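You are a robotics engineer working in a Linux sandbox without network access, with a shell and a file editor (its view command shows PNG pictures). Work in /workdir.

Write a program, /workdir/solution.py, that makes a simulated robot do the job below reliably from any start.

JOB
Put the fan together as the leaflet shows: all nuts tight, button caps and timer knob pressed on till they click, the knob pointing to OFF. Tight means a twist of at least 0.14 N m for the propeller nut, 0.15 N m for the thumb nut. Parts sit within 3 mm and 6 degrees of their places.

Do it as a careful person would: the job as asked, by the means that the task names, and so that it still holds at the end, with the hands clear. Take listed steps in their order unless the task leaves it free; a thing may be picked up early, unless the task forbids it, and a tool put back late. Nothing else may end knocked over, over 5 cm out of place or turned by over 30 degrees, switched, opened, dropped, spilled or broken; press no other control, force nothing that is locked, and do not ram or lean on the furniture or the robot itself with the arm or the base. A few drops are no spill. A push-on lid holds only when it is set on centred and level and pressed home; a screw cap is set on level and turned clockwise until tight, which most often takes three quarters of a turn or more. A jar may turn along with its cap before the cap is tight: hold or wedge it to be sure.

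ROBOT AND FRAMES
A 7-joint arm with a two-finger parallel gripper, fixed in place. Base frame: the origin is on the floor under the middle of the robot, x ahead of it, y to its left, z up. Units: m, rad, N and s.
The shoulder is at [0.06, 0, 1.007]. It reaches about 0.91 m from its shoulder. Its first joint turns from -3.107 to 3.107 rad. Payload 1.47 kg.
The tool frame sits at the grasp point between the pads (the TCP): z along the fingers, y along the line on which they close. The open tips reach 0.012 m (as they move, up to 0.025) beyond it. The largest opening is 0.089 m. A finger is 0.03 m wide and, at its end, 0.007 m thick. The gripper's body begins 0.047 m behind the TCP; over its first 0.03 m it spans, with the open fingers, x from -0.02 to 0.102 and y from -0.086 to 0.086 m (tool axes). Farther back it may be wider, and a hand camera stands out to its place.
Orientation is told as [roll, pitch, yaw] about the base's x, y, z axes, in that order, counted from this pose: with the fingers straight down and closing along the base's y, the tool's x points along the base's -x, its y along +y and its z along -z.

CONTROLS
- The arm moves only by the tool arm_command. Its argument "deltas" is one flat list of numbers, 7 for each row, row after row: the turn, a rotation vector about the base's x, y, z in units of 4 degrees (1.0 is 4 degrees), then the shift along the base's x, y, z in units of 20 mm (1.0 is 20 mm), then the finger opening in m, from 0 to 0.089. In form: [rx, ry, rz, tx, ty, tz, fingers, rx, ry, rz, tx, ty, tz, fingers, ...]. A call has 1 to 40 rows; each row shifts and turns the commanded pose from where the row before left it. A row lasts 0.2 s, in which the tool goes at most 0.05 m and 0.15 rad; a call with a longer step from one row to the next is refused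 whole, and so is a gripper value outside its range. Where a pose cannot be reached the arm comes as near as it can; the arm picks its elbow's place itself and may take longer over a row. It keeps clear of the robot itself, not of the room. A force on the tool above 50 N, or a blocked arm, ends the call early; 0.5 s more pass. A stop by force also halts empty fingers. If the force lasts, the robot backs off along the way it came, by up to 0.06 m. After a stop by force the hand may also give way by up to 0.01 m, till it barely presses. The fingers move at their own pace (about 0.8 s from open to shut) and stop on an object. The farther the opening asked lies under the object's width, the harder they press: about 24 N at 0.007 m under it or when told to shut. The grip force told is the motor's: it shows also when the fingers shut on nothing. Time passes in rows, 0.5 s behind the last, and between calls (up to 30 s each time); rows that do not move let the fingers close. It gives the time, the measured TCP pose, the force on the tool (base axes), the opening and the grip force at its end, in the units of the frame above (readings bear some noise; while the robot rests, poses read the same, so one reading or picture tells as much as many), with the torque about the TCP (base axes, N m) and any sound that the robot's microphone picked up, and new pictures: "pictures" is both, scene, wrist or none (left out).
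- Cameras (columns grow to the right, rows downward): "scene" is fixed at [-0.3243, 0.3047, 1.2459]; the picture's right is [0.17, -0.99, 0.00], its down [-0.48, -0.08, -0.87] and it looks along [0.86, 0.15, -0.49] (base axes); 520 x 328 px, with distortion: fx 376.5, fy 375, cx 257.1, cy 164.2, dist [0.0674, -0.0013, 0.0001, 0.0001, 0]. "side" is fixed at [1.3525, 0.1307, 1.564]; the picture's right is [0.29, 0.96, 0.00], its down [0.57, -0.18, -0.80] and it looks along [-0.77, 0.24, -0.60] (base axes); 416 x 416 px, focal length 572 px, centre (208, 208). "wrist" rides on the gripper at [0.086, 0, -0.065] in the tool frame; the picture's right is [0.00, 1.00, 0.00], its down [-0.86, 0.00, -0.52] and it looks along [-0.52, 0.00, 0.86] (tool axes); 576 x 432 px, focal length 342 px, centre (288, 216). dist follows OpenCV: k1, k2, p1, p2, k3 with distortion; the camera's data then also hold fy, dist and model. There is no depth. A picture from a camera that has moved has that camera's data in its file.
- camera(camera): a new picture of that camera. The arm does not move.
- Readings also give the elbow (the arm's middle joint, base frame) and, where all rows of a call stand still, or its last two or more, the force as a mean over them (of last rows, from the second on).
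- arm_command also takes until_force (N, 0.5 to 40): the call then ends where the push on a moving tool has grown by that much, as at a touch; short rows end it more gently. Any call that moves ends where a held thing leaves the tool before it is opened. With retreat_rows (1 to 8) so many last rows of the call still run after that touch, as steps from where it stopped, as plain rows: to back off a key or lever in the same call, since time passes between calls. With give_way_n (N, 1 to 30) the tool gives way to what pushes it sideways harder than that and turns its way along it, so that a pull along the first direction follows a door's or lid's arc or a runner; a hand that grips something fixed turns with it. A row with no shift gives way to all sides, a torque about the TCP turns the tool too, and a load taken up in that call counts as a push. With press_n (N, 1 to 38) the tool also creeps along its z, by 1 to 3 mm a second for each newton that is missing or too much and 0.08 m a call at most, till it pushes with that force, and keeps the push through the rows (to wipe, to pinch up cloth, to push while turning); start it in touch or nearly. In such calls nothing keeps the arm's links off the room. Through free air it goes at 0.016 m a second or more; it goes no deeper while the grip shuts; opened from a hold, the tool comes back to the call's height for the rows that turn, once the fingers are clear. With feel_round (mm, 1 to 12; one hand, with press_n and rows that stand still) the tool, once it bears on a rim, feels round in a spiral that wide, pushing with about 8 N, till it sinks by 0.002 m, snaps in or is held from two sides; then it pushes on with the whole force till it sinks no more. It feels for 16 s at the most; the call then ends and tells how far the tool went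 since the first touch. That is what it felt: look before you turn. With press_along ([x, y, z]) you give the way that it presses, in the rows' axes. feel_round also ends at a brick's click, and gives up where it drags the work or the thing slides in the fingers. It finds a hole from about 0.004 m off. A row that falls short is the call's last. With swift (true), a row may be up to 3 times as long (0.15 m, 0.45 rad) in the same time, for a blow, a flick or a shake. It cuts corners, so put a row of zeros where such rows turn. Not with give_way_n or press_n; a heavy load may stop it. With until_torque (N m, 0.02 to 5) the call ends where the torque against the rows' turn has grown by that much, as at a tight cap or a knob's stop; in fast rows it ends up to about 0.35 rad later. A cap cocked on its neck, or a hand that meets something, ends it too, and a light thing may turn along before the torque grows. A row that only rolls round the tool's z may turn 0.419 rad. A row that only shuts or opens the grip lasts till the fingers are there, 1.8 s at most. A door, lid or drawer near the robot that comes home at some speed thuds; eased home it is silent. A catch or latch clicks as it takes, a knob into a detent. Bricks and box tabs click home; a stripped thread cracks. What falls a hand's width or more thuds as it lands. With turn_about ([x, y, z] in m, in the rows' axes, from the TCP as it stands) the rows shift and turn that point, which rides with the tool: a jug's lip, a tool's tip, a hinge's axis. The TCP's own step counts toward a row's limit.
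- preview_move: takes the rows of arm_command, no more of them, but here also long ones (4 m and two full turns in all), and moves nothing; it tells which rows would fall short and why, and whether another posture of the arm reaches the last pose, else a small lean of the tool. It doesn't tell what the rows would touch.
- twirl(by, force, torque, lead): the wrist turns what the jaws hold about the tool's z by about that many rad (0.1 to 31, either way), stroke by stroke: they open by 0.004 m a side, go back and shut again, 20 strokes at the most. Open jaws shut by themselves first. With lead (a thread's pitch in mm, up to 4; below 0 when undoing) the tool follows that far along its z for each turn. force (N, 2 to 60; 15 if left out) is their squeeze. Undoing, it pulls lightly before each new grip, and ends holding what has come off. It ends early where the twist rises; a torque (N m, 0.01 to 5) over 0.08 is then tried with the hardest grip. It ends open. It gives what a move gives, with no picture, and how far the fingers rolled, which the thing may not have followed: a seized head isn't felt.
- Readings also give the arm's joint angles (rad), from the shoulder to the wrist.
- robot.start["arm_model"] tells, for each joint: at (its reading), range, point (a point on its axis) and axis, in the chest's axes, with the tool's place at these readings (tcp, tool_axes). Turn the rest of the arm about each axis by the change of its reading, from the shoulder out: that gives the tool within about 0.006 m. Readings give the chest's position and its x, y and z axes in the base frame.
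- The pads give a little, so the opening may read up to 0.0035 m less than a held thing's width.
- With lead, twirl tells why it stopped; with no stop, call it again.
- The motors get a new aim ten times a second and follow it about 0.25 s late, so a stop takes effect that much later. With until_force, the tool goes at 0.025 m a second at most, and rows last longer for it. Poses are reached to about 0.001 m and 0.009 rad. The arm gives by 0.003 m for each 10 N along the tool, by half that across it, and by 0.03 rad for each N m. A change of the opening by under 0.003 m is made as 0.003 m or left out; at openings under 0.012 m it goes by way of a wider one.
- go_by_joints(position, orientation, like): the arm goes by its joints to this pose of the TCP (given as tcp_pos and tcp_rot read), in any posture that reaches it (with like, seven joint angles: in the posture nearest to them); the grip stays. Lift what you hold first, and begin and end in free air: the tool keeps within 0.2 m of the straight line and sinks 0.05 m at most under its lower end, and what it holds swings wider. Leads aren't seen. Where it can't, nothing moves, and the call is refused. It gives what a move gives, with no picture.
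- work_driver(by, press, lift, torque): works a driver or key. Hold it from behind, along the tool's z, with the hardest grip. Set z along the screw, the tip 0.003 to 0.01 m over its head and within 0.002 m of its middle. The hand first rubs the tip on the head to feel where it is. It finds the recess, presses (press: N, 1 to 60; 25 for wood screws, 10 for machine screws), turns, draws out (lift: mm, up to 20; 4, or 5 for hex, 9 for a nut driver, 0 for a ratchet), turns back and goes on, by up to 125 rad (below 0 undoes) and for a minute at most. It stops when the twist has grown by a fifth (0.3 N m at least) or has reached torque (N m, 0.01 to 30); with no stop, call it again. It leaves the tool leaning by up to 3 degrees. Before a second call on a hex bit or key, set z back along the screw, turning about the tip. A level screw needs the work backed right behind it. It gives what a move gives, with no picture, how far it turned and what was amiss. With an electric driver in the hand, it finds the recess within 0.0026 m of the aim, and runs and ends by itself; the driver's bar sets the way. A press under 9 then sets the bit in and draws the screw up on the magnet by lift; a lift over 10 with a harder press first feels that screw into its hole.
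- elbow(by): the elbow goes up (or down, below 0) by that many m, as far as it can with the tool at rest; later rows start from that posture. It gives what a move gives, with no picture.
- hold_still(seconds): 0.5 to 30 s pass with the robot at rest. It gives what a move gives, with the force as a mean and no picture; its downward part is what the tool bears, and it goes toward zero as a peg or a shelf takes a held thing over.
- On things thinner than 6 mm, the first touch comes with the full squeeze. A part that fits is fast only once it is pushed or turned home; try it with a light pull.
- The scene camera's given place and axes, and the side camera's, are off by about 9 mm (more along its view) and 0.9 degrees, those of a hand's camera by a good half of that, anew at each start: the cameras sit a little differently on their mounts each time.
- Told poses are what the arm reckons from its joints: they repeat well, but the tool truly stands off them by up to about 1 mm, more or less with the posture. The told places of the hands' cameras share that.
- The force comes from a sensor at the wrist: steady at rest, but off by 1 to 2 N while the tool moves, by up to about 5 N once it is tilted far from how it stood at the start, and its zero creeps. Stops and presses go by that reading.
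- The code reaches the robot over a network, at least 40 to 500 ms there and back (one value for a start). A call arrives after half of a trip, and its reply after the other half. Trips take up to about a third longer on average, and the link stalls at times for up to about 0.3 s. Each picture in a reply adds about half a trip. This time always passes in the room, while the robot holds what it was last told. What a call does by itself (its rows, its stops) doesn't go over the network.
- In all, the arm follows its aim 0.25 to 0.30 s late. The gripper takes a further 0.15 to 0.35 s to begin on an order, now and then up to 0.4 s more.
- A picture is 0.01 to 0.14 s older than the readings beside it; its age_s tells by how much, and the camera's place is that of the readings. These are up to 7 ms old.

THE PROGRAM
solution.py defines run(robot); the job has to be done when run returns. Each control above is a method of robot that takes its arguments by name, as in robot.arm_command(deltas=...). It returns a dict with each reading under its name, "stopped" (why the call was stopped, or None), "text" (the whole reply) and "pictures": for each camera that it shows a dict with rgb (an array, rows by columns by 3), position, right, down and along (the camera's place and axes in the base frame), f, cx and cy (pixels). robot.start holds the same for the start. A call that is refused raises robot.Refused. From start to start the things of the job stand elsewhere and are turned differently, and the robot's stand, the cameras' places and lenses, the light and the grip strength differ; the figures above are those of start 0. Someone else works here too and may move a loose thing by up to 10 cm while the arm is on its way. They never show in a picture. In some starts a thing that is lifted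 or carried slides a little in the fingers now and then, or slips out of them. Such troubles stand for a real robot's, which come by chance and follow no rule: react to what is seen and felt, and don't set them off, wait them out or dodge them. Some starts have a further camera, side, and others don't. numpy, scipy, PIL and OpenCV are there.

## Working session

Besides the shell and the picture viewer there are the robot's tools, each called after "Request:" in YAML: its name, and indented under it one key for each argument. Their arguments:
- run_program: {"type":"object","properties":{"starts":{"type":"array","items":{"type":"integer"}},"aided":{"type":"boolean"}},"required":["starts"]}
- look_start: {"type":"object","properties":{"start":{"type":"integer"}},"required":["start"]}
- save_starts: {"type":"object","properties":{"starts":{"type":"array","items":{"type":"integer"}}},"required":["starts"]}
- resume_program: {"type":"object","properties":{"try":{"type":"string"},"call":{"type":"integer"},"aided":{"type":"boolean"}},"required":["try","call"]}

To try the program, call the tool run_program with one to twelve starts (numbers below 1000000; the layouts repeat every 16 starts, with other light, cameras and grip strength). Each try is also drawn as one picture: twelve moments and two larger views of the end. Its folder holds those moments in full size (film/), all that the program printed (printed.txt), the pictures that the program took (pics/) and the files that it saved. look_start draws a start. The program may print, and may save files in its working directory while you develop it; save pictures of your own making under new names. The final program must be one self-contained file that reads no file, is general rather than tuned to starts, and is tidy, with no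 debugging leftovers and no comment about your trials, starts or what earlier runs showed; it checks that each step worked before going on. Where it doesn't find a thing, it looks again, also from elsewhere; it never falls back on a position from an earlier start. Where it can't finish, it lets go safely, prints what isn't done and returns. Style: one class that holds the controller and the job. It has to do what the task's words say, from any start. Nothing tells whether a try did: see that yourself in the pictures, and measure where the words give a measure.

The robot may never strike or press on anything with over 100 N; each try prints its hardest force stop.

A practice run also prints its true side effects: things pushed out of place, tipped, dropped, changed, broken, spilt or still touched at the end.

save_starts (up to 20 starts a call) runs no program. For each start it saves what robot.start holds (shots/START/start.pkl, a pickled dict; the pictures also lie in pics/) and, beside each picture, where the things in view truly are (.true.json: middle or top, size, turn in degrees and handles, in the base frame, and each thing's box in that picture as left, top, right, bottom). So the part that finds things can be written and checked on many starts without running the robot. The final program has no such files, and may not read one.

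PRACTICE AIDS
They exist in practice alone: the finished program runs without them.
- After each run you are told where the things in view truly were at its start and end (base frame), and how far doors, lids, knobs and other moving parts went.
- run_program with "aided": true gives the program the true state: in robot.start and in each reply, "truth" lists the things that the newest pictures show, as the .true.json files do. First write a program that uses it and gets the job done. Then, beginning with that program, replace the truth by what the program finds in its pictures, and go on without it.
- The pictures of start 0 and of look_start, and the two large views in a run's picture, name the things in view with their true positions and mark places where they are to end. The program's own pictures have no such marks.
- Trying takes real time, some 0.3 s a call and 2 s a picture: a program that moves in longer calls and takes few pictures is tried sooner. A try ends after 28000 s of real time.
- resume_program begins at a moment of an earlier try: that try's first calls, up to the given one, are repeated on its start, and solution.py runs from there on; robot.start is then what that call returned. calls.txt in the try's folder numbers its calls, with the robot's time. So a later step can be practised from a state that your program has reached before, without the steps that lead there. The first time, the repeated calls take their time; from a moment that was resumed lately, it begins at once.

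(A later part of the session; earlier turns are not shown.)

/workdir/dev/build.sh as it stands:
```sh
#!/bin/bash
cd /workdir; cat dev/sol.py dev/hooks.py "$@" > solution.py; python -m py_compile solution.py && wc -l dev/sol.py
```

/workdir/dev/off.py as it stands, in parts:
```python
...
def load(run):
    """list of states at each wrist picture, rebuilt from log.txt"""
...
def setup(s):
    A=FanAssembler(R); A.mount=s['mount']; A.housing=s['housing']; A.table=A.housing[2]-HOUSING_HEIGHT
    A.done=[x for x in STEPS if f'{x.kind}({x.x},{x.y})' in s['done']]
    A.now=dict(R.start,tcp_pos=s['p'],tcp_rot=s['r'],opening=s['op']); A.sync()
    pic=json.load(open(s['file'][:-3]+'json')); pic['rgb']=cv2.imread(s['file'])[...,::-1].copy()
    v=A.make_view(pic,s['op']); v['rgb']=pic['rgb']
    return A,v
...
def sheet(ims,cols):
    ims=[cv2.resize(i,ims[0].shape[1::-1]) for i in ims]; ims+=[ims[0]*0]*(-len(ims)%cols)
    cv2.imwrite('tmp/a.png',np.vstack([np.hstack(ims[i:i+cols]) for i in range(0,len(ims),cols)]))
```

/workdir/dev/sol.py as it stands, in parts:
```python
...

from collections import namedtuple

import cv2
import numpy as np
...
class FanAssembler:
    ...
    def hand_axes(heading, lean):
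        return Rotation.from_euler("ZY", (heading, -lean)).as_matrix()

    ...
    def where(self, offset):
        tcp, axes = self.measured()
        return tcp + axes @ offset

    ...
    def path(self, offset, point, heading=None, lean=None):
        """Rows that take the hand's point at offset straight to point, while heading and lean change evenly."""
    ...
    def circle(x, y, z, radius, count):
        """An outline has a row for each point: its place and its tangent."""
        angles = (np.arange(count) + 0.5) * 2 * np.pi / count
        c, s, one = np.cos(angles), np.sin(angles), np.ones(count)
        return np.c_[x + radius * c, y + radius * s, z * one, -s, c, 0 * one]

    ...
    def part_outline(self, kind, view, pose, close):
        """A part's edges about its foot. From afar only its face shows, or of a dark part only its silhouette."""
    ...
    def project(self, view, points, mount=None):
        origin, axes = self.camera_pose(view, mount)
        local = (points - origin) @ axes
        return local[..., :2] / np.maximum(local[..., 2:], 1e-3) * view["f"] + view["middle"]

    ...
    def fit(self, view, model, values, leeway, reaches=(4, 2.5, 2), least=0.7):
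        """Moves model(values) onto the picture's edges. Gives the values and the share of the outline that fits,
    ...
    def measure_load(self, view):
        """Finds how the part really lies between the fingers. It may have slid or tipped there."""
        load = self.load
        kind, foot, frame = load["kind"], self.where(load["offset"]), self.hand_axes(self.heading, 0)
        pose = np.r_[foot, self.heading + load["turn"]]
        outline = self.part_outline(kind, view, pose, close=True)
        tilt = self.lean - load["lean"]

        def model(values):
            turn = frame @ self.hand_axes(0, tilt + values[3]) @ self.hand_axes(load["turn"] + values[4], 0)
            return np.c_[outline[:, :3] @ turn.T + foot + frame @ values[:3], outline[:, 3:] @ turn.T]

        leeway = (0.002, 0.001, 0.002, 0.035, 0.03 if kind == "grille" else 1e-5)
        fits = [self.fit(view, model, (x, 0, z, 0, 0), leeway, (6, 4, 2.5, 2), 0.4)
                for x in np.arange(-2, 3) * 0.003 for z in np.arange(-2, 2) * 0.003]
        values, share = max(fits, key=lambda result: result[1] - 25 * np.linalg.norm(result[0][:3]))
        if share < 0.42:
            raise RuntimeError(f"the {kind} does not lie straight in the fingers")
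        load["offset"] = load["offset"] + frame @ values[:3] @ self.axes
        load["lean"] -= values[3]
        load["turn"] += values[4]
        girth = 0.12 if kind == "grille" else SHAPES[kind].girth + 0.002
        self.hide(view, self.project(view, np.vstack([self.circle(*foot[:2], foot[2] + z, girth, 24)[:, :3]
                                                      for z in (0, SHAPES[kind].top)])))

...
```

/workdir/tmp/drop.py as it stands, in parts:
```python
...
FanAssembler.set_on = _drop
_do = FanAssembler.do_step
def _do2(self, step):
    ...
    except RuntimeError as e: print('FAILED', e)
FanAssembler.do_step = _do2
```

Request:
run_program:
  starts: [0,1,2,5]
  aided: true

```text
start 0: the program ran to its end; ended at 1221 s after 678 calls; force stops 0; side effects: none; picture: runs/065_start0/film.png
truly, at the start (base frame, m): shaft spacer middle [0.297, 0.386, 0.745], turned 95.0 degrees; orange propeller middle [0.645, 0.419, 0.75], turned 39.0 degrees; front grille middle [0.55, 0.613, 0.757], turned 0.0 degrees; propeller nut middle [0.393, 0.44, 0.748], turned -11.0 degrees; thumb nut middle [0.141, 0.345, 0.751], turned -76.0 degrees; thumb nut middle [0.112, 0.423, 0.751], turned -170.0 degrees; thumb nut middle [0.336, 0.437, 0.751], turned 101.0 degrees; thumb nut middle [0.193, 0.384, 0.751], turned 174.0 degrees; red button cap middle [0.257, 0.37, 0.747], turned -173.0 degrees; white button cap middle [0.144, 0.483, 0.747], turned 65.0 degrees; blue button cap middle [0.469, 0.465, 0.747], turned 134.0 degrees; timer knob middle [0.438, 0.382, 0.749], turned 83.0 degrees; fan housing middle [0.313, 0.565, 0.781], turned 0.0 degrees; filler cap middle [0.045, 0.41, 0.748], turned 0.0 degrees; smoke cap middle [0.09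, 0.49, 0.754], turned 0.0 degrees
truly, at the end (base frame, m): shaft spacer middle [0.285, 0.565, 0.773], turned 103.0 degrees; orange propeller middle [0.283, 0.566, 0.788], turned 73.0 degrees; front grille middle [0.333, 0.572, 0.834], turned 7.0 degrees; propeller nut middle [0.285, 0.565, 0.806], turned 144.0 degrees; thumb nut middle [0.141, 0.345, 0.751], turned -76.0 degrees; thumb nut middle [0.112, 0.423, 0.751], turned -170.0 degrees; thumb nut middle [0.378, 0.418, 0.752], turned 145.0 degrees; thumb nut middle [0.193, 0.385, 0.751], turned -177.0 degrees; red button cap middle [0.257, 0.37, 0.747], turned -173.0 degrees; white button cap middle [0.144, 0.483, 0.747], turned 65.0 degrees; blue button cap middle [0.469, 0.465, 0.747], turned 134.0 degrees; timer knob middle [0.438, 0.382, 0.749], turned 83.0 degrees; round reflector middle [-0.275, 0.64, 0.81], turned 0.0 degrees; chimney holder middle [-0.205, 0.415, 0.747], turned 0.0 degrees; reflector bracket middle [-0.215, 0.54, 0.753], turned 0.0 degrees; burner collar middle [-0.115, 0.41, 0.753], turned 0.0 degrees
DROP grille [0.049 0.011] 0.0 5
dropped grille
it found no way there; nothing moved
it found no way there; nothing moved
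the fan housing was not found
the grille does not lie straight in the fingers
it found no way there; nothing moved
it found no way there; nothing moved
the fan housing was not found
the grille does not lie straight in the fingers
it found no way there; nothing moved
it found no way there; nothing moved
the fan housing was not found
the grille does not lie straight in the fingers
it found no way there; nothing moved
it found no way there; nothing moved
the fan housing was not found
FAILED the grille is not home
it found no way there; nothing moved
it found no way there; nothing moved
the fan housing was not found
it found no way there; nothing moved
it found no way there; nothing moved
the fan housing was not found
it found no way there; nothing moved
it found no way there; nothing moved
the fan housing was not found
it found no way there; nothing moved
it found no way there; nothing moved
the fan housing was not found
stopped in row 9: the held thing left the tool; the commanded pose is now the measured one
it found no way there; nothing moved
it found no way there; nothing moved
the fan housing was not found
it found no way there; nothing moved
it found no way there; nothing moved
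the fan housing was not found
it found no way there; nothing moved
it found no way there; nothing moved
the fan housing was not found
FAILED the thumb nut is not home
done 5 sim 1220.6 real 1073

start 1: the program ran to its end; ended at 1253 s after 760 calls; force stops 0; side effects: none; picture: runs/065_start1/film.png
truly, at the start (base frame, m): shaft spacer middle [0.262, 0.456, 0.745], turned -172.0 degrees; orange propeller middle [0.638, 0.484, 0.75], turned -105.0 degrees; front grille middle [0.554, 0.686, 0.757], turned 2.0 degrees; propeller nut middle [0.093, 0.481, 0.748], turned -150.0 degrees; thumb nut middle [0.509, 0.467, 0.751], turned -148.0 degrees; thumb nut middle [0.139, 0.65, 0.751], turned 141.0 degrees; thumb nut middle [0.355, 0.439, 0.751], turned 80.0 degrees; thumb nut middle [0.169, 0.508, 0.751], turned -109.0 degrees; red button cap middle [0.283, 0.537, 0.747], turned 9.0 degrees; white button cap middle [0.468, 0.556, 0.747], turned 17.0 degrees; blue button cap middle [0.15, 0.583, 0.747], turned 166.0 degrees; timer knob middle [0.397, 0.514, 0.749], turned -111.0 degrees
truly, at the end (base frame, m): shaft spacer middle [0.285, 0.666, 0.773], turned 146.0 degrees; orange propeller middle [0.287, 0.665, 0.788], turned -74.0 degrees; front grille middle [0.33, 0.672, 0.834], turned 18.0 degrees; propeller nut middle [0.285, 0.665, 0.806], turned -5.0 degrees; thumb nut middle [0.509, 0.467, 0.751], turned -148.0 degrees; thumb nut middle [0.139, 0.65, 0.751], turned 141.0 degrees; thumb nut middle [0.355, 0.439, 0.751], turned 80.0 degrees; thumb nut middle [0.166, 0.508, 0.751], turned -113.0 degrees; red button cap middle [0.283, 0.537, 0.747], turned 9.0 degrees; white button cap middle [0.468, 0.556, 0.747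], turned 17.0 degrees; blue button cap middle [0.15, 0.583, 0.747], turned 166.0 degrees; timer knob middle [0.397, 0.514, 0.749], turned -111.0 degrees; chimney holder middle [-0.205, 0.515, 0.747], turned 0.0 degrees; burner collar middle [-0.115, 0.51, 0.753], turned 0.0 degrees; reflector bracket middle [-0.215, 0.64, 0.753], turned 0.0 degrees; cork seal middle [-0.025, 0.51, 0.744], turned 0.0 degrees
DROP grille [0.036 0.001] 0.001 7
dropped grille
it found no way there; nothing moved
it found no way there; nothing moved
the fan housing was not found
the grille does not lie straight in the fingers
it found no way there; nothing moved
it found no way there; nothing moved
the fan housing was not found
the grille does not lie straight in the fingers
it found no way there; nothing moved
it found no way there; nothing moved
the fan housing was not found
the grille does not lie straight in the fingers
it found no way there; nothing moved
it found no way there; nothing moved
the fan housing was not found
FAILED the grille is not home
it found no way there; nothing moved
it found no way there; nothing moved
the fan housing was not found
the fan housing was not found
it found no way there; nothing moved
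it found no way there; nothing moved
it found no way there; nothing moved
it found no way there; nothing moved
it found no way there; nothing moved
it found no way there; nothing moved
it found no way there; nothing moved
it found no way there; nothing moved
it found no way there; nothing moved
it found no way there; nothing moved
it found no way there; nothing moved
it found no way there; nothing moved
it found no way there; nothing moved
it found no way there; nothing moved
it found no way there; nothing moved
it found no way there; nothing moved
it found no way there; nothing moved
it found no way there; nothing moved
it found no way there; nothing moved
the fan housing was not found
it found no way there; nothing moved
it found no way there; nothing moved
it found no way there; nothing moved
it found no way there; nothing moved
the fan housing was not found
it found no way there; nothing moved
it found no way there; nothing moved
the fan housing was not found
it found no way there; nothing moved
it found no way there; nothing moved
the fan housing was not found
it found no way there; nothing moved
it found no way there; nothing moved
the fan housing was not found
it found no way there; nothing moved
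it found no way there; nothing moved
the fan housing was not found
FAILED the thumb nut is not home
done 5 sim 1253.2 real 1135

start 2: the program ran to its end; ended at 441 s after 201 calls; force stops 0; side effects: none; picture: runs/065_start2/film.png
truly, at the start (base frame, m): shaft spacer middle [0.06, 0.371, 0.745], turned 87.0 degrees; orange propeller middle [0.542, 0.419, 0.75], turned 80.0 degrees; front grille middle [0.5, 0.613, 0.757], turned 0.0 degrees; propeller nut middle [0.054, 0.422, 0.748], turned 26.0 degrees; thumb nut middle [0.152, 0.342, 0.751], turned -89.0 degrees; thumb nut middle [0.107, 0.505, 0.751], turned 101.0 degrees; thumb nut middle [0.126, 0.424, 0.751], turned 158.0 degrees; thumb nut middle [0.228, 0.364, 0.751], turned -6.0 degrees; red button cap middle [0.418, 0.424, 0.747], turned 156.0 degrees; white button cap middle [0.433, 0.49, 0.747], turned 14.0 degrees; blue button cap middle [0.259, 0.425, 0.747], turned 22.0 degrees; timer knob middle [0.398, 0.374, 0.749], turned 71.0 degrees; glass chimney middle [0.045, 0.63, 0.802], turned 0.0 degrees; smoke cap middle [0.04, 0.49, 0.754], turned 0.0 degrees; filler cap middle [-0.005, 0.41, 0.748], turned 0.0 degrees; lamp tank middle [-0.106, 0.56, 0.773], turned 0.0 degrees
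truly, at the end (base frame, m): shaft spacer middle [0.236, 0.564, 0.773], turned 70.0 degrees; orange propeller middle [0.234, 0.564, 0.788], turned 117.0 degrees; front grille middle [0.236, 0.565, 0.823], turned 0.0 degrees; propeller nut middle [0.236, 0.564, 0.806], turned 173.0 degrees; thumb nut middle [0.152, 0.342, 0.751], turned -89.0 degrees; thumb nut middle [0.307, 0.635, 0.821], turned -120.0 degrees; thumb nut middle [0.126, 0.424, 0.751], turned 158.0 degrees; thumb nut middle [0.228, 0.364, 0.751], turned -6.0 degrees; red button cap middle [0.418, 0.424, 0.747], turned 156.0 degrees; white button cap middle [0.433, 0.49, 0.747], turned 14.0 degrees; blue button cap middle [0.259, 0.425, 0.747], turned 22.0 degrees; timer knob middle [0.398, 0.374, 0.749], turned 71.0 degrees; fan housing middle [0.264, 0.564, 0.781], turned 0.0 degrees; glass chimney middle [0.045, 0.63, 0.802], turned 0.0 degrees; leaflet middle [0.335, 0.795, 0.873], turned 0.0 degrees; smoke cap middle [0.04, 0.49, 0.754], turned 0.0 degrees
stopped in row 1: the held thing left the tool; the commanded pose is now the measured one
done 5 sim 441.2 real 430

start 5: the program ran to its end; ended at 1497 s after 734 calls; force stops 0; side effects: none; picture: runs/065_start5/film.png
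truly, at the start (base frame, m): shaft spacer middle [0.456, 0.408, 0.745], turned -2.0 degrees; orange propeller middle [0.66, 0.403, 0.75], turned -80.0 degrees; front grille middle [0.615, 0.591, 0.757], turned 3.0 degrees; propeller nut middle [0.259, 0.371, 0.748], turned 14.0 degrees; thumb nut middle [0.151, 0.436, 0.751], turned 107.0 degrees; thumb nut middle [0.32, 0.36, 0.751], turned -86.0 degrees; thumb nut middle [0.52, 0.367, 0.751], turned -50.0 degrees; thumb nut middle [0.213, 0.372, 0.751], turned 172.0 degrees; red button cap middle [0.537, 0.423, 0.747], turned 114.0 degrees; white button cap middle [0.207, 0.51, 0.747], turned 84.0 degrees; blue button cap middle [0.279, 0.422, 0.747], turned 118.0 degrees; timer knob middle [0.363, 0.426, 0.749], turned 52.0 degrees
truly, at the end (base frame, m): shaft spacer middle [0.335, 0.565, 0.773], turned 17.0 degrees; orange propeller middle [0.337, 0.566, 0.788], turned -49.0 degrees; front grille middle [0.401, 0.581, 0.834], turned 19.0 degrees; propeller nut middle [0.335, 0.565, 0.806], turned -143.0 degrees; thumb nut middle [0.19, 0.472, 0.752], turned -156.0 degrees; thumb nut middle [0.32, 0.36, 0.751], turned -86.0 degrees; thumb nut middle [0.52, 0.367, 0.751], turned -50.0 degrees; thumb nut middle [0.239, 0.408, 0.751], turned 171.0 degrees; red button cap middle [0.537, 0.423, 0.747], turned 114.0 degrees; white button cap middle [0.207, 0.511, 0.747], turned 83.0 degrees; blue button cap middle [0.279, 0.422, 0.747], turned 118.0 degrees; timer knob middle [0.363, 0.426, 0.749], turned 52.0 degrees; round reflector middle [-0.225, 0.64, 0.81], turned 0.0 degrees; chimney holder middle [-0.155, 0.415, 0.747], turned 0.0 degrees; reflector bracket middle [-0.165, 0.54, 0.753], turned 0.0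 degrees; burner collar middle [-0.065, 0.41, 0.753], turned 0.0 degrees
DROP grille [0.042 0.005] 0.001 7
dropped grille
the grille could not be picked up
it found no way there; nothing moved
it found no way there; nothing moved
the fan housing was not found
the grille does not lie straight in the fingers
it found no way there; nothing moved
it found no way there; nothing moved
the fan housing was not found
the grille does not lie straight in the fingers
it found no way there; nothing moved
it found no way there; nothing moved
the fan housing was not found
FAILED the grille is not home
it found no way there; nothing moved
it found no way there; nothing moved
the fan housing was not found
it found no way there; nothing moved
it found no way there; nothing moved
the fan housing was not found
stopped in row 3: the held thing left the tool; the commanded pose is now the measured one
it found no way there; nothing moved
it found no way there; nothing moved
the fan housing was not found
it found no way there; nothing moved
it found no way there; nothing moved
the fan housing was not found
it found no way there; nothing moved
it found no way there; nothing moved
the fan housing was not found
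stopped in row 5: the held thing left the tool; the commanded pose is now the measured one
it found no way there; nothing moved
it found no way there; nothing moved
the fan housing was not found
FAILED the thumb nut is not home
done 5 sim 1496.1 real 1214
```

```bash
cd /workdir; grep -n "search_fan\|seen_close\|measure_load\|<< pick" runs/065_start1/log.txt | cut -c1-260 | sed -n 12,24p; cat > dev/t21.py <<'EOF'
from off import *
ims=[]
for run in ('065_start0','065_start1','065_start5'):
    S=load(run); ks=sorted(S)
    for k in [k for k in ks if '!! measure_load' in S[k]['next']][:2]:
        A,v=setup(S[k]); ims.append(v['rgb'][...,::-1].copy()); print(run,k,S[k]['load'],S[k]['r'])
sheet(ims,3)
EOF
python dev/t21.py
```

```text
278:<< search_fan  None [{'kind': 'grille', 'pose': [0.322, 0.6695, 0.8126, 0.28], 'score': 0.7536}, 'TRUTH [0.321, 0.668] z 0.806 yaw 15.0 tilt 7']
286:<< seen_close [{'kind': 'grille', 'pose': [0.322, 0.6695, 0.8126, 0.28], 'score': 0.7536}] True TRUTH [0.321, 0.668] z 0.806 yaw 15.0 tilt 7 shares [0.23, 0.81, 1.0, 0.85, 0.17]
314:<< search_fan  None [{'kind': 'grille', 'pose': [0.322, 0.6665, 0.8146, 0.32], 'score': 0.7194}, 'TRUTH [0.321, 0.668] z 0.806 yaw 15.0 tilt 7']
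322:<< seen_close [{'kind': 'grille', 'pose': [0.322, 0.6665, 0.8146, 0.32], 'score': 0.7194}] True TRUTH [0.321, 0.668] z 0.806 yaw 15.0 tilt 7 shares [0.79, 0.79, 0.35, 1.0, 0.18]
350:<< search_fan  None [{'kind': 'grille', 'pose': [0.32, 0.6695, 0.8126, 0.28], 'score': 0.714}, 'TRUTH [0.321, 0.668] z 0.806 yaw 15.0 tilt 7']
358:<< seen_close [{'kind': 'grille', 'pose': [0.32, 0.6695, 0.8126, 0.28], 'score': 0.714}] True TRUTH [0.321, 0.668] z 0.806 yaw 15.0 tilt 7 shares [0.22, 0.8, 0.86, 0.81, 0.16]
386:<< search_fan  None [{'kind': 'grille', 'pose': [0.327, 0.6715, 0.8146, 0.28], 'score': 0.6848}, 'TRUTH [0.325, 0.669] z 0.806 yaw 15.0 tilt 7']
394:<< seen_close [{'kind': 'grille', 'pose': [0.327, 0.6715, 0.8146, 0.28], 'score': 0.6848}] True TRUTH [0.325, 0.669] z 0.806 yaw 15.0 tilt 7 shares [0.21, 0.82, 1.0, 0.83, 0.13]
399:<< pick  None {'kind': 'grille', 'offset': [-0.0064, -0.0, -0.0441], 'lean': 0.15, 'turn': 0.0872}
402:!! measure_load the grille does not lie straight in the fingers
460:<< seen_close [{'kind': 'grille', 'pose': [0.327, 0.6715, 0.8146, 0.28], 'score': 0.6848}] True TRUTH [0.327, 0.674] z 0.806 yaw 17.0 tilt 5 shares [0.24, 0.57, 0.25, 0.36, 0.36]
465:<< pick  None {'kind': 'grille', 'offset': [-0.0049, -0.0, -0.0431], 'lean': 0.15, 'turn': 0.0872}
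468:!! measure_load the grille does not lie straight in the fingers
065_start0 270 {'kind': 'grille', 'offset': [-0.0011, 0.0, -0.0429], 'lean': 0.0, 'turn': -2.1204} [-0.001, -0.002, -2.59]
065_start0 315 {'kind': 'grille', 'offset': [-0.0005, 0.0, -0.0432], 'lean': 0.0, 'turn': -2.1204} [0.002, 0.005, -2.594]
065_start1 271 {'kind': 'grille', 'offset': [-0.0064, -0.0, -0.0441], 'lean': 0.15, 'turn': 0.0872} [0.0, 0.15, -1.672]
065_start1 314 {'kind': 'grille', 'offset': [-0.0049, -0.0, -0.0431], 'lean': 0.15, 'turn': 0.0872} [0.004, 0.148, -1.665]
065_start5 395 {'kind': 'grille', 'offset': [-0.0002, 0.0, -0.0426], 'lean': 0.0, 'turn': -0.7759} [0.002, 0.002, -2.37]
065_start5 464 {'kind': 'grille', 'offset': [0.0002, 0.0, -0.0417], 'lean': 0.0, 'turn': -0.7551} [0.001, 0.04, -2.37]
```

View /workdir/tmp/a.png

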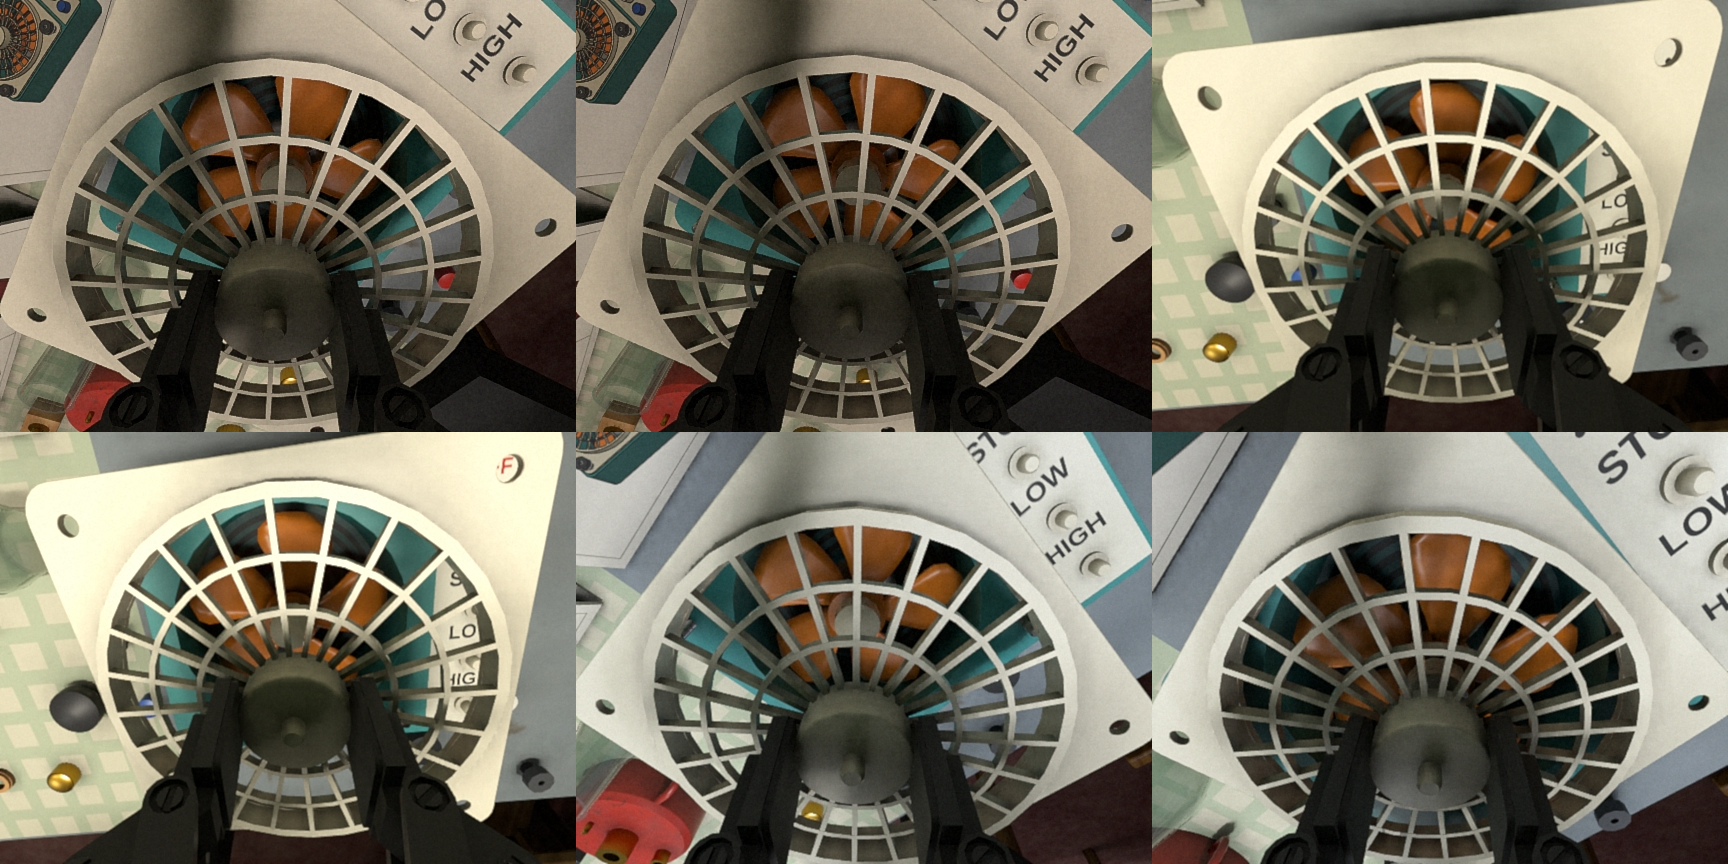

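```bash
cd /workdir; cat > dev/t22.py <<'EOF'
from off import *
import time, itertools
ims=[]
for run in ('065_start0','065_start1','065_start5'):
    S=load(run); ks=sorted(S)
    for k in [k for k in ks if '!! measure_load' in S[k]['next']][:2]:
        self,view=setup(S[k]); ld=S[k]['load']; ld['offset']=np.array(ld['offset']); kind='grille'
        foot, frame = self.where(ld["offset"]), self.hand_axes(self.heading, 0)
        pose = np.r_[foot, self.heading + ld["turn"]]
        outline = self.part_outline(kind, view, pose, close=True)
        tilt = self.lean - ld["lean"]
        def model(values):
            turn = frame @ self.hand_axes(0, tilt + values[3]) @ self.hand_axes(ld["turn"] + values[4], 0)
            return np.c_[outline[:, :3] @ turn.T + foot + frame @ values[:3], outline[:, 3:] @ turn.T]
        leeway = (0.002, 0.001, 0.002, 0.035, 0.03)
        t=time.time()
        fits = [self.fit(view, model, (x, 0, z, a, b), leeway, (6, 4, 2.5, 2), 0.4)
                for x in np.arange(-2, 3) * 0.003 for z in np.arange(-2, 2) * 0.003 for a in (-0.1,-0.05,0,0.05,0.1) for b in (-0.06,0,0.06)]
        fits.sort(key=lambda result: -(result[1] - 25 * np.linalg.norm(result[0][:3])))
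        print(run,k,round(time.time()-t,1),[(f[0].round(4).tolist(),round(f[1],2)) for f in fits[:2]], sum(f[1]>0.42 for f in fits), max(f[1] for f in fits))
        im=view['rgb'][...,::-1].copy()
        for p in self.project(view,model(fits[0][0])[:,:3]): cv2.circle(im,tuple(np.round(p).astype(int)),2,(0,0,255),-1)
        ims.append(im)
sheet(ims,3)
EOF
python dev/t22.py
```

```text
065_start0 270 2.6 [([0.0011, -0.0, 0.0031, -0.0935, -0.0412], np.float64(0.61)), ([0.0012, 0.0, 0.003, -0.0964, -0.0397], np.float64(0.6))] 7 0.6111111111111112
065_start0 315 2.6 [([0.0018, 0.0002, 0.0021, -0.0992, -0.0656], np.float64(0.8)), ([0.0018, 0.0002, 0.0021, -0.0992, -0.0654], np.float64(0.79))] 8 0.8020833333333334
065_start1 271 2.6 [([0.0028, -0.0012, 0.0001, 0.1079, 0.0051], np.float64(0.5)), ([0.0029, 0.001, -0.0027, 0.102, 0.0055], np.float64(0.5))] 3 0.5045871559633027
065_start1 314 2.7 [([0.003, 0.0007, 0.0011, 0.0459, 0.0373], np.float64(0.39)), ([0.0028, -0.0003, 0.0031, 0.0922, 0.0383], np.float64(0.4))] 2 0.47115384615384615
065_start5 395 2.7 [([-0.0006, -0.0005, 0.0004, -0.1193, -0.0208], np.float64(0.4)), ([-0.0009, -0.0002, 0.0001, -0.1166, -0.023], np.float64(0.38))] 2 0.4375
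065_start5 464 2.7 [([-0.0002, -0.0008, 0.0022, -0.0387, 0.0466], np.float64(0.82)), ([-0.0002, -0.0008, 0.0022, -0.039, 0.0466], np.float64(0.81))] 17 0.8172043010752689
```

View /workdir/tmp/a.png

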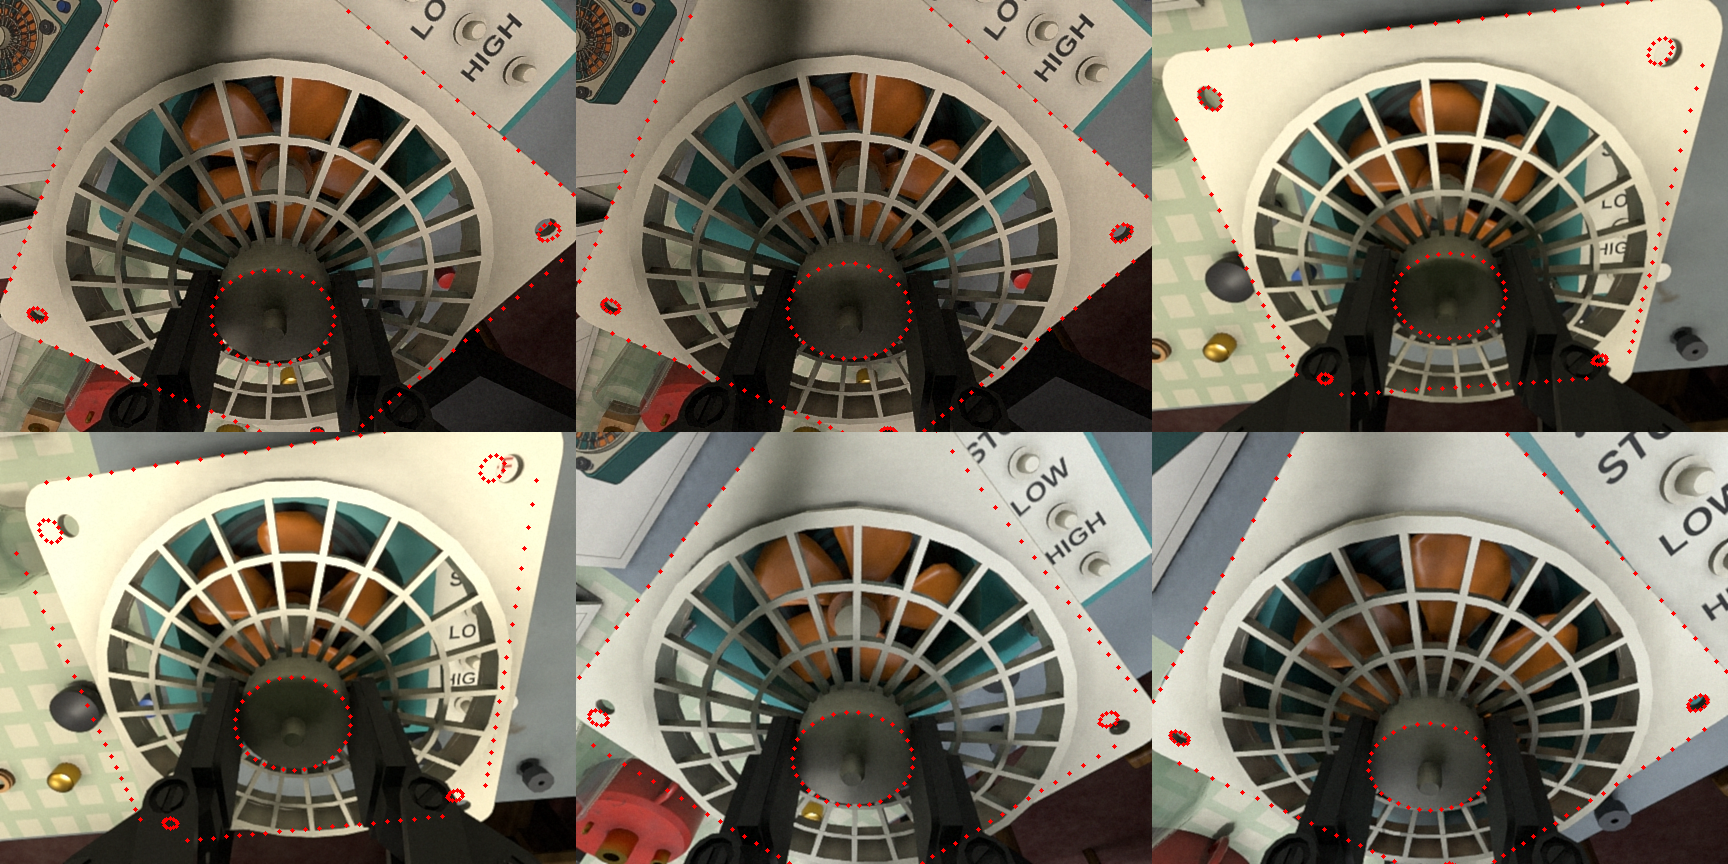

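```bash
cd /workdir; python - <<'EOF'
s=open('dev/sol.py').read()
def rep(a,b):
    global s
    assert s.count(a)==1,(s.count(a),a)
    s=s.replace(a,b)
rep('''        fits = [self.fit(view, model, (x, 0, z, 0, 0), leeway, (6, 4, 2.5, 2), 0.4)
                for x in np.arange(-2, 3) * 0.003 for z in np.arange(-2, 2) * 0.003]
''','''        askew = np.arange(-4, 5) * 0.045 if kind == "grille" and "on_fan" in load["source"] else [0]
        fits = [self.fit(view, model, (x, 0, z, tip, turn), leeway, (6, 4, 2.5, 2), 0.4)
                for x in np.arange(-2, 3) * 0.003 for z in np.arange(-2, 2) * 0.003 for tip in askew for turn in askew]
''')
open('dev/sol.py','w').write(s)
EOF
sed -i 's/for a in (-0.1,-0.05,0,0.05,0.1) for b in (-0.06,0,0.06)/for a in np.arange(-4,5)*0.045 for b in np.arange(-4,5)*0.045/' dev/t22.py; python dev/t22.py
```

```text
065_start0 270 14.4 [([0.0016, 0.0005, 0.0024, -0.1215, -0.0344], np.float64(0.63)), ([0.0016, 0.0004, 0.0025, -0.1253, -0.0356], np.float64(0.63))] 19 0.6263736263736264
065_start0 315 14.3 [([0.0018, 0.0002, 0.0021, -0.1, -0.0655], np.float64(0.79)), ([0.0018, 0.0002, 0.0021, -0.0988, -0.0655], np.float64(0.78))] 21 0.7894736842105263
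065_start1 271 14.4 [([0.0029, -0.0017, 0.0006, 0.1166, 0.0034], np.float64(0.52)), ([0.0028, -0.0012, 0.0001, 0.1079, 0.0051], np.float64(0.5))] 7 0.5233644859813084
065_start1 314 15.2 [([0.003, 0.0007, 0.0011, 0.0452, 0.0373], np.float64(0.38)), ([0.0046, -0.0003, 0.0041, -0.1296, 0.0401], np.float64(0.45))] 6 0.47115384615384615
065_start5 395 15.5 [([-0.0005, -0.0006, 0.0005, -0.1206, -0.0205], np.float64(0.42)), ([-0.0005, -0.0006, 0.0006, -0.1206, -0.0208], np.float64(0.41))] 7 0.4787234042553192
065_start5 464 14.7 [([-0.0002, -0.0008, 0.0022, -0.0389, 0.0467], np.float64(0.82)), ([-0.0002, -0.0008, 0.0022, -0.0385, 0.0466], np.float64(0.82))] 33 0.8172043010752689
```

```bash
cd /workdir; python - <<'EOF'
s=open('dev/t22.py').read()
s=s.replace('turn = frame @ self.hand_axes(0, tilt + values[3]) @','turn = frame @ cv2.Rodrigues(np.array([values[5],0,0.]))[0] @ self.hand_axes(0, tilt + values[3]) @')
s=s.replace('0.035, 0.03)','0.035, 0.03, 0.035)').replace('(x, 0, z, a, b)','(x, 0, z, a, b, c)').replace('for x in np.arange(-2, 3) * 0.003 for z in np.arange(-2, 2) * 0.003','for x in (-0.003,0,0.003) for z in (-0.003,0,0.003) for c in (-0.1,-0.05,0,0.05,0.1)').replace('np.arange(-4,5)*0.045 for b in np.arange(-4,5)*0.045','np.arange(-3,4)*0.05 for b in np.arange(-2,3)*0.05')
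open('dev/t22.py','w').write(s)
EOF
python dev/t22.py
```

```text
065_start0 270 16.4 [([0.0012, -0.0001, 0.002, -0.0913, -0.0403, 0.0135], np.float64(0.79)), ([0.0012, -0.0002, 0.002, -0.0887, -0.0408, 0.0144], np.float64(0.79))] 46 0.7938144329896907
065_start0 315 16.8 [([0.0018, 0.0, 0.0021, -0.0984, -0.0668, 0.0032], np.float64(0.81)), ([0.0018, 0.0, 0.0021, -0.0983, -0.0669, 0.0032], np.float64(0.81))] 35 0.8105263157894737
065_start1 271 16.3 [([0.0025, -0.0007, 0.0028, 0.1081, 0.0004, -0.0402], np.float64(0.73)), ([0.0025, -0.0009, 0.0027, 0.1087, 0.0006, -0.0377], np.float64(0.72))] 47 0.7289719626168224
065_start1 314 15.5 [([0.0033, -0.0016, 0.0005, 0.0595, 0.0242, -0.0767], np.float64(0.78)), ([0.0032, -0.0014, 0.0008, 0.0515, 0.0234, -0.0803], np.float64(0.77))] 29 0.7843137254901961
065_start5 395 16.9 [([0.0008, -0.0016, 0.0009, -0.1026, -0.0281, -0.0444], np.float64(0.85)), ([0.0008, -0.0016, 0.0009, -0.1024, -0.0283, -0.0443], np.float64(0.85))] 59 0.8461538461538461
065_start5 464 17.0 [([-0.0002, -0.0007, 0.0022, -0.0431, 0.0477, -0.0017], np.float64(0.82)), ([-0.0002, -0.0007, 0.0022, -0.0411, 0.0475, -0.0015], np.float64(0.82))] 80 0.8241758241758241
```

```bash
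cd /workdir; python - <<'EOF'
s=open('dev/sol.py').read()
def rep(a,b):
    global s
    assert s.count(a)==1,(s.count(a),a)
    s=s.replace(a,b)
a=s.index('        def model(values):\n            turn = frame @ self.hand_axes(0, tilt'); b=s.index('        values, share = max(fits, key=lambda result: result[1] - 25')
s=s[:a]+'''        def model(values):
            turn = frame @ Rotation.from_euler("XYZ", (values[5], -tilt - values[3], load["turn"] + values[4])).as_matrix()
            return np.c_[outline[:, :3] @ turn.T + foot + frame @ values[:3], outline[:, 3:] @ turn.T]

        askew = kind == "grille" and "on_fan" in load["source"]
        leeway = (0.002, 0.001, 0.002, 0.035, 0.03 if kind == "grille" else 1e-5, 0.035 if askew else 1e-5)
        starts = product(np.arange(-2, 3) * 0.003, [0], np.arange(-2, 2) * 0.003,
                         *[np.arange(-2, 3) * 0.05 if askew else [0]] * 3)
        fits = [self.fit(view, model, start, leeway, (6, 4, 2.5, 2), 0.4) for start in starts]
'''+s[b:]
rep('''            turn = frame @ Rotation.from_euler("XYZ", (values[5], -tilt - values[3], load["turn"] + values[4])).as_matrix()
''','''            angles = (values[5], -tilt - values[3], load["turn"] + values[4])
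            turn = frame @ Rotation.from_euler("XYZ", angles).as_matrix()
''')
rep('from collections import namedtuple\n','from collections import namedtuple\nfrom itertools import product\n')
open('dev/sol.py','w').write(s)
EOF
python - <<'EOF'
import sys; sys.path.insert(0,'/workdir/dev')
from sol import *
A=FanAssembler
print(np.abs(A.hand_axes(0,0.3)@A.hand_axes(0.7,0)-Rotation.from_euler("XYZ",(0,-0.3,0.7)).as_matrix()).max())
EOF
sed -i 's/^_do = FanAssembler.do_step/_do = FanAssembler.do_step/; s/^FanAssembler.do_step = _do2//' tmp/drop.py; echo 'DROP=["grille"]; STEPS[:]=[STEPS[i] for i in (0,1,2,3,5)]; ROUNDS=4' > tmp/only.py; dev/build.sh tmp/drop.py tmp/only.py
```

```text
1.1102230246251565e-16
1302 dev/sol.py
```

Request:
run_program:
  starts: [0,1,5,6]
  aided: true

```text
start 0: the program ran to its end; ended at 566 s after 256 calls; force stops 0; side effects: none; picture: runs/066_start0/film.png
truly, at the start (base frame, m): shaft spacer middle [0.297, 0.386, 0.745], turned 95.0 degrees; orange propeller middle [0.645, 0.419, 0.75], turned 39.0 degrees; front grille middle [0.55, 0.613, 0.757], turned 0.0 degrees; propeller nut middle [0.393, 0.44, 0.748], turned -11.0 degrees; thumb nut middle [0.141, 0.345, 0.751], turned -76.0 degrees; thumb nut middle [0.112, 0.423, 0.751], turned -170.0 degrees; thumb nut middle [0.336, 0.437, 0.751], turned 101.0 degrees; thumb nut middle [0.193, 0.384, 0.751], turned 174.0 degrees; red button cap middle [0.257, 0.37, 0.747], turned -173.0 degrees; white button cap middle [0.144, 0.483, 0.747], turned 65.0 degrees; blue button cap middle [0.469, 0.465, 0.747], turned 134.0 degrees; timer knob middle [0.438, 0.382, 0.749], turned 83.0 degrees; fan housing middle [0.313, 0.565, 0.781], turned 0.0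 degrees; filler cap middle [0.045, 0.41, 0.748], turned 0.0 degrees; smoke cap middle [0.09, 0.49, 0.754], turned 0.0 degrees
truly, at the end (base frame, m): shaft spacer middle [0.285, 0.566, 0.773], turned 104.0 degrees; orange propeller middle [0.283, 0.567, 0.788], turned 72.0 degrees; front grille middle [0.285, 0.566, 0.823], turned 0.0 degrees; propeller nut middle [0.285, 0.565, 0.806], turned 144.0 degrees; thumb nut middle [0.141, 0.345, 0.751], turned -76.0 degrees; thumb nut middle [0.356, 0.636, 0.821], turned -122.0 degrees; thumb nut middle [0.336, 0.437, 0.751], turned 101.0 degrees; thumb nut middle [0.193, 0.384, 0.751], turned 174.0 degrees; red button cap middle [0.257, 0.37, 0.747], turned -173.0 degrees; white button cap middle [0.144, 0.483, 0.747], turned 65.0 degrees; blue button cap middle [0.469, 0.465, 0.747], turned 134.0 degrees; timer knob middle [0.438, 0.382, 0.749], turned 83.0 degrees; fan housing middle [0.312, 0.565, 0.781], turned 0.0 degrees; glass chimney middle [0.095, 0.63, 0.802], turned 0.0 degrees; leaflet middle [0.384, 0.795, 0.873], turned 0.0 degrees; smoke cap middle [0.09, 0.49, 0.754], turned 0.0 degrees
DROP grille [0.058 0.012] 0.001 5
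dropped grille
done 5 sim 566.2 real 578

start 1: the program ran to its end; ended at 738 s after 312 calls; force stops 0; side effects: none; picture: runs/066_start1/film.png
truly, at the start (base frame, m): shaft spacer middle [0.262, 0.456, 0.745], turned -172.0 degrees; orange propeller middle [0.638, 0.484, 0.75], turned -105.0 degrees; front grille middle [0.554, 0.686, 0.757], turned 2.0 degrees; propeller nut middle [0.093, 0.481, 0.748], turned -150.0 degrees; thumb nut middle [0.509, 0.467, 0.751], turned -148.0 degrees; thumb nut middle [0.139, 0.65, 0.751], turned 141.0 degrees; thumb nut middle [0.355, 0.439, 0.751], turned 80.0 degrees; thumb nut middle [0.169, 0.508, 0.751], turned -109.0 degrees; red button cap middle [0.283, 0.537, 0.747], turned 9.0 degrees; white button cap middle [0.468, 0.556, 0.747], turned 17.0 degrees; blue button cap middle [0.15, 0.583, 0.747], turned 166.0 degrees; timer knob middle [0.397, 0.514, 0.749], turned -111.0 degrees
truly, at the end (base frame, m): shaft spacer middle [0.284, 0.664, 0.773], turned -168.0 degrees; orange propeller middle [0.286, 0.664, 0.788], turned -74.0 degrees; front grille middle [0.284, 0.665, 0.823], turned 90.0 degrees; propeller nut middle [0.284, 0.664, 0.806], turned -13.0 degrees; thumb nut middle [0.509, 0.467, 0.751], turned -148.0 degrees; thumb nut middle [0.355, 0.735, 0.821], turned 153.0 degrees; thumb nut middle [0.355, 0.439, 0.751], turned 80.0 degrees; thumb nut middle [0.169, 0.508, 0.751], turned -109.0 degrees; red button cap middle [0.283, 0.537, 0.747], turned 9.0 degrees; white button cap middle [0.468, 0.556, 0.747], turned 17.0 degrees; blue button cap middle [0.15, 0.583, 0.747], turned 166.0 degrees; timer knob middle [0.397, 0.514, 0.749], turned -111.0 degrees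; fan housing middle [0.312, 0.664, 0.781], turned 0.0 degrees; glass chimney middle [0.095, 0.73, 0.802], turned 0.0 degrees; leaflet middle [0.385, 0.894, 0.873], turned 0.0 degrees; smoke cap middle [0.09, 0.59, 0.754], turned 0.0 degrees
DROP grille [ 0.019 -0.   ] 0.001 6
dropped grille
done 5 sim 738.0 real 896

start 5: the program ran to its end; ended at 645 s after 230 calls; force stops 0; side effects: none; picture: runs/066_start5/film.png
truly, at the start (base frame, m): shaft spacer middle [0.456, 0.408, 0.745], turned -2.0 degrees; orange propeller middle [0.66, 0.403, 0.75], turned -80.0 degrees; front grille middle [0.615, 0.591, 0.757], turned 3.0 degrees; propeller nut middle [0.259, 0.371, 0.748], turned 14.0 degrees; thumb nut middle [0.151, 0.436, 0.751], turned 107.0 degrees; thumb nut middle [0.32, 0.36, 0.751], turned -86.0 degrees; thumb nut middle [0.52, 0.367, 0.751], turned -50.0 degrees; thumb nut middle [0.213, 0.372, 0.751], turned 172.0 degrees; red button cap middle [0.537, 0.423, 0.747], turned 114.0 degrees; white button cap middle [0.207, 0.51, 0.747], turned 84.0 degrees; blue button cap middle [0.279, 0.422, 0.747], turned 118.0 degrees; timer knob middle [0.363, 0.426, 0.749], turned 52.0 degrees
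truly, at the end (base frame, m): shaft spacer middle [0.335, 0.565, 0.773], turned 17.0 degrees; orange propeller middle [0.337, 0.566, 0.788], turned -49.0 degrees; front grille middle [0.334, 0.564, 0.823], turned 0.0 degrees; propeller nut middle [0.335, 0.565, 0.806], turned -144.0 degrees; thumb nut middle [0.406, 0.636, 0.821], turned 113.0 degrees; thumb nut middle [0.32, 0.36, 0.751], turned -86.0 degrees; thumb nut middle [0.52, 0.367, 0.751], turned -50.0 degrees; thumb nut middle [0.213, 0.372, 0.751], turned 172.0 degrees; red button cap middle [0.537, 0.423, 0.747], turned 114.0 degrees; blue button cap middle [0.279, 0.422, 0.747], turned 118.0 degrees; timer knob middle [0.363, 0.426, 0.749], turned 52.0 degrees; fan housing middle [0.362, 0.565, 0.781], turned 0.0 degrees; glass chimney middle [0.145, 0.63, 0.802], turned 0.0 degrees; leaflet middle [0.435, 0.794, 0.873], turned 0.0 degrees; smoke cap middle [0.14, 0.49, 0.754], turned 0.0 degrees; filler cap middle [0.095, 0.41, 0.748], turned 0.0 degrees
DROP grille [0.05  0.017] 0.001 4
dropped grille
done 5 sim 644.4 real 761

start 6: the program ran to its end; ended at 567 s after 263 calls; force stops 0; side effects: none; picture: runs/066_start6/film.png
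truly, at the start (base frame, m): shaft spacer middle [0.137, 0.401, 0.745], turned 101.0 degrees; orange propeller middle [0.572, 0.403, 0.75], turned 165.0 degrees; front grille middle [0.5, 0.613, 0.757], turned 0.0 degrees; propeller nut middle [0.274, 0.368, 0.748], turned 6.0 degrees; thumb nut middle [0.298, 0.424, 0.751], turned 11.0 degrees; thumb nut middle [0.172, 0.444, 0.751], turned -7.0 degrees; thumb nut middle [0.448, 0.492, 0.751], turned -12.0 degrees; thumb nut middle [0.242, 0.416, 0.751], turned 114.0 degrees; red button cap middle [0.321, 0.349, 0.747], turned 169.0 degrees; white button cap middle [0.11, 0.545, 0.747], turned 156.0 degrees; blue button cap middle [0.086, 0.49, 0.747], turned -91.0 degrees; timer knob middle [0.383, 0.346, 0.749], turned 111.0 degrees; lamp tank middle [-0.106, 0.56, 0.773], turned 0.0 degrees; burner collar middle [-0.165, 0.41, 0.753], turned 0.0 degrees; cork seal middle [-0.075, 0.41, 0.744], turned 0.0 degrees; glass chimney middle [0.045, 0.63, 0.802], turned 0.0 degrees
truly, at the end (base frame, m): shaft spacer middle [0.236, 0.565, 0.773], turned 94.0 degrees; orange propeller middle [0.235, 0.562, 0.788], turned -161.0 degrees; front grille middle [0.235, 0.565, 0.823], turned 90.0 degrees; propeller nut middle [0.235, 0.565, 0.806], turned -176.0 degrees; thumb nut middle [0.307, 0.635, 0.821], turned 122.0 degrees; thumb nut middle [0.172, 0.444, 0.751], turned -7.0 degrees; thumb nut middle [0.448, 0.492, 0.751], turned -12.0 degrees; thumb nut middle [0.242, 0.416, 0.751], turned 114.0 degrees; red button cap middle [0.321, 0.349, 0.747], turned 169.0 degrees; white button cap middle [0.11, 0.545, 0.747], turned 156.0 degrees; blue button cap middle [0.086, 0.49, 0.747], turned -91.0 degrees;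 timer knob middle [0.383, 0.346, 0.749], turned 111.0 degrees; fan housing middle [0.263, 0.564, 0.781], turned 0.0 degrees; glass chimney middle [0.045, 0.63, 0.802], turned 0.0 degrees; leaflet middle [0.335, 0.794, 0.873], turned 0.0 degrees; smoke cap middle [0.04, 0.49, 0.754], turned 0.0 degrees
DROP grille [0.017 0.003] 0.0 6
dropped grille
done 5 sim 567.2 real 628
```

```bash
cd /workdir; cp dev/sol.py dev/sol_066.py; dev/build.sh; awk 'length>120' dev/sol.py
```

```text
1302 dev/sol.py
```

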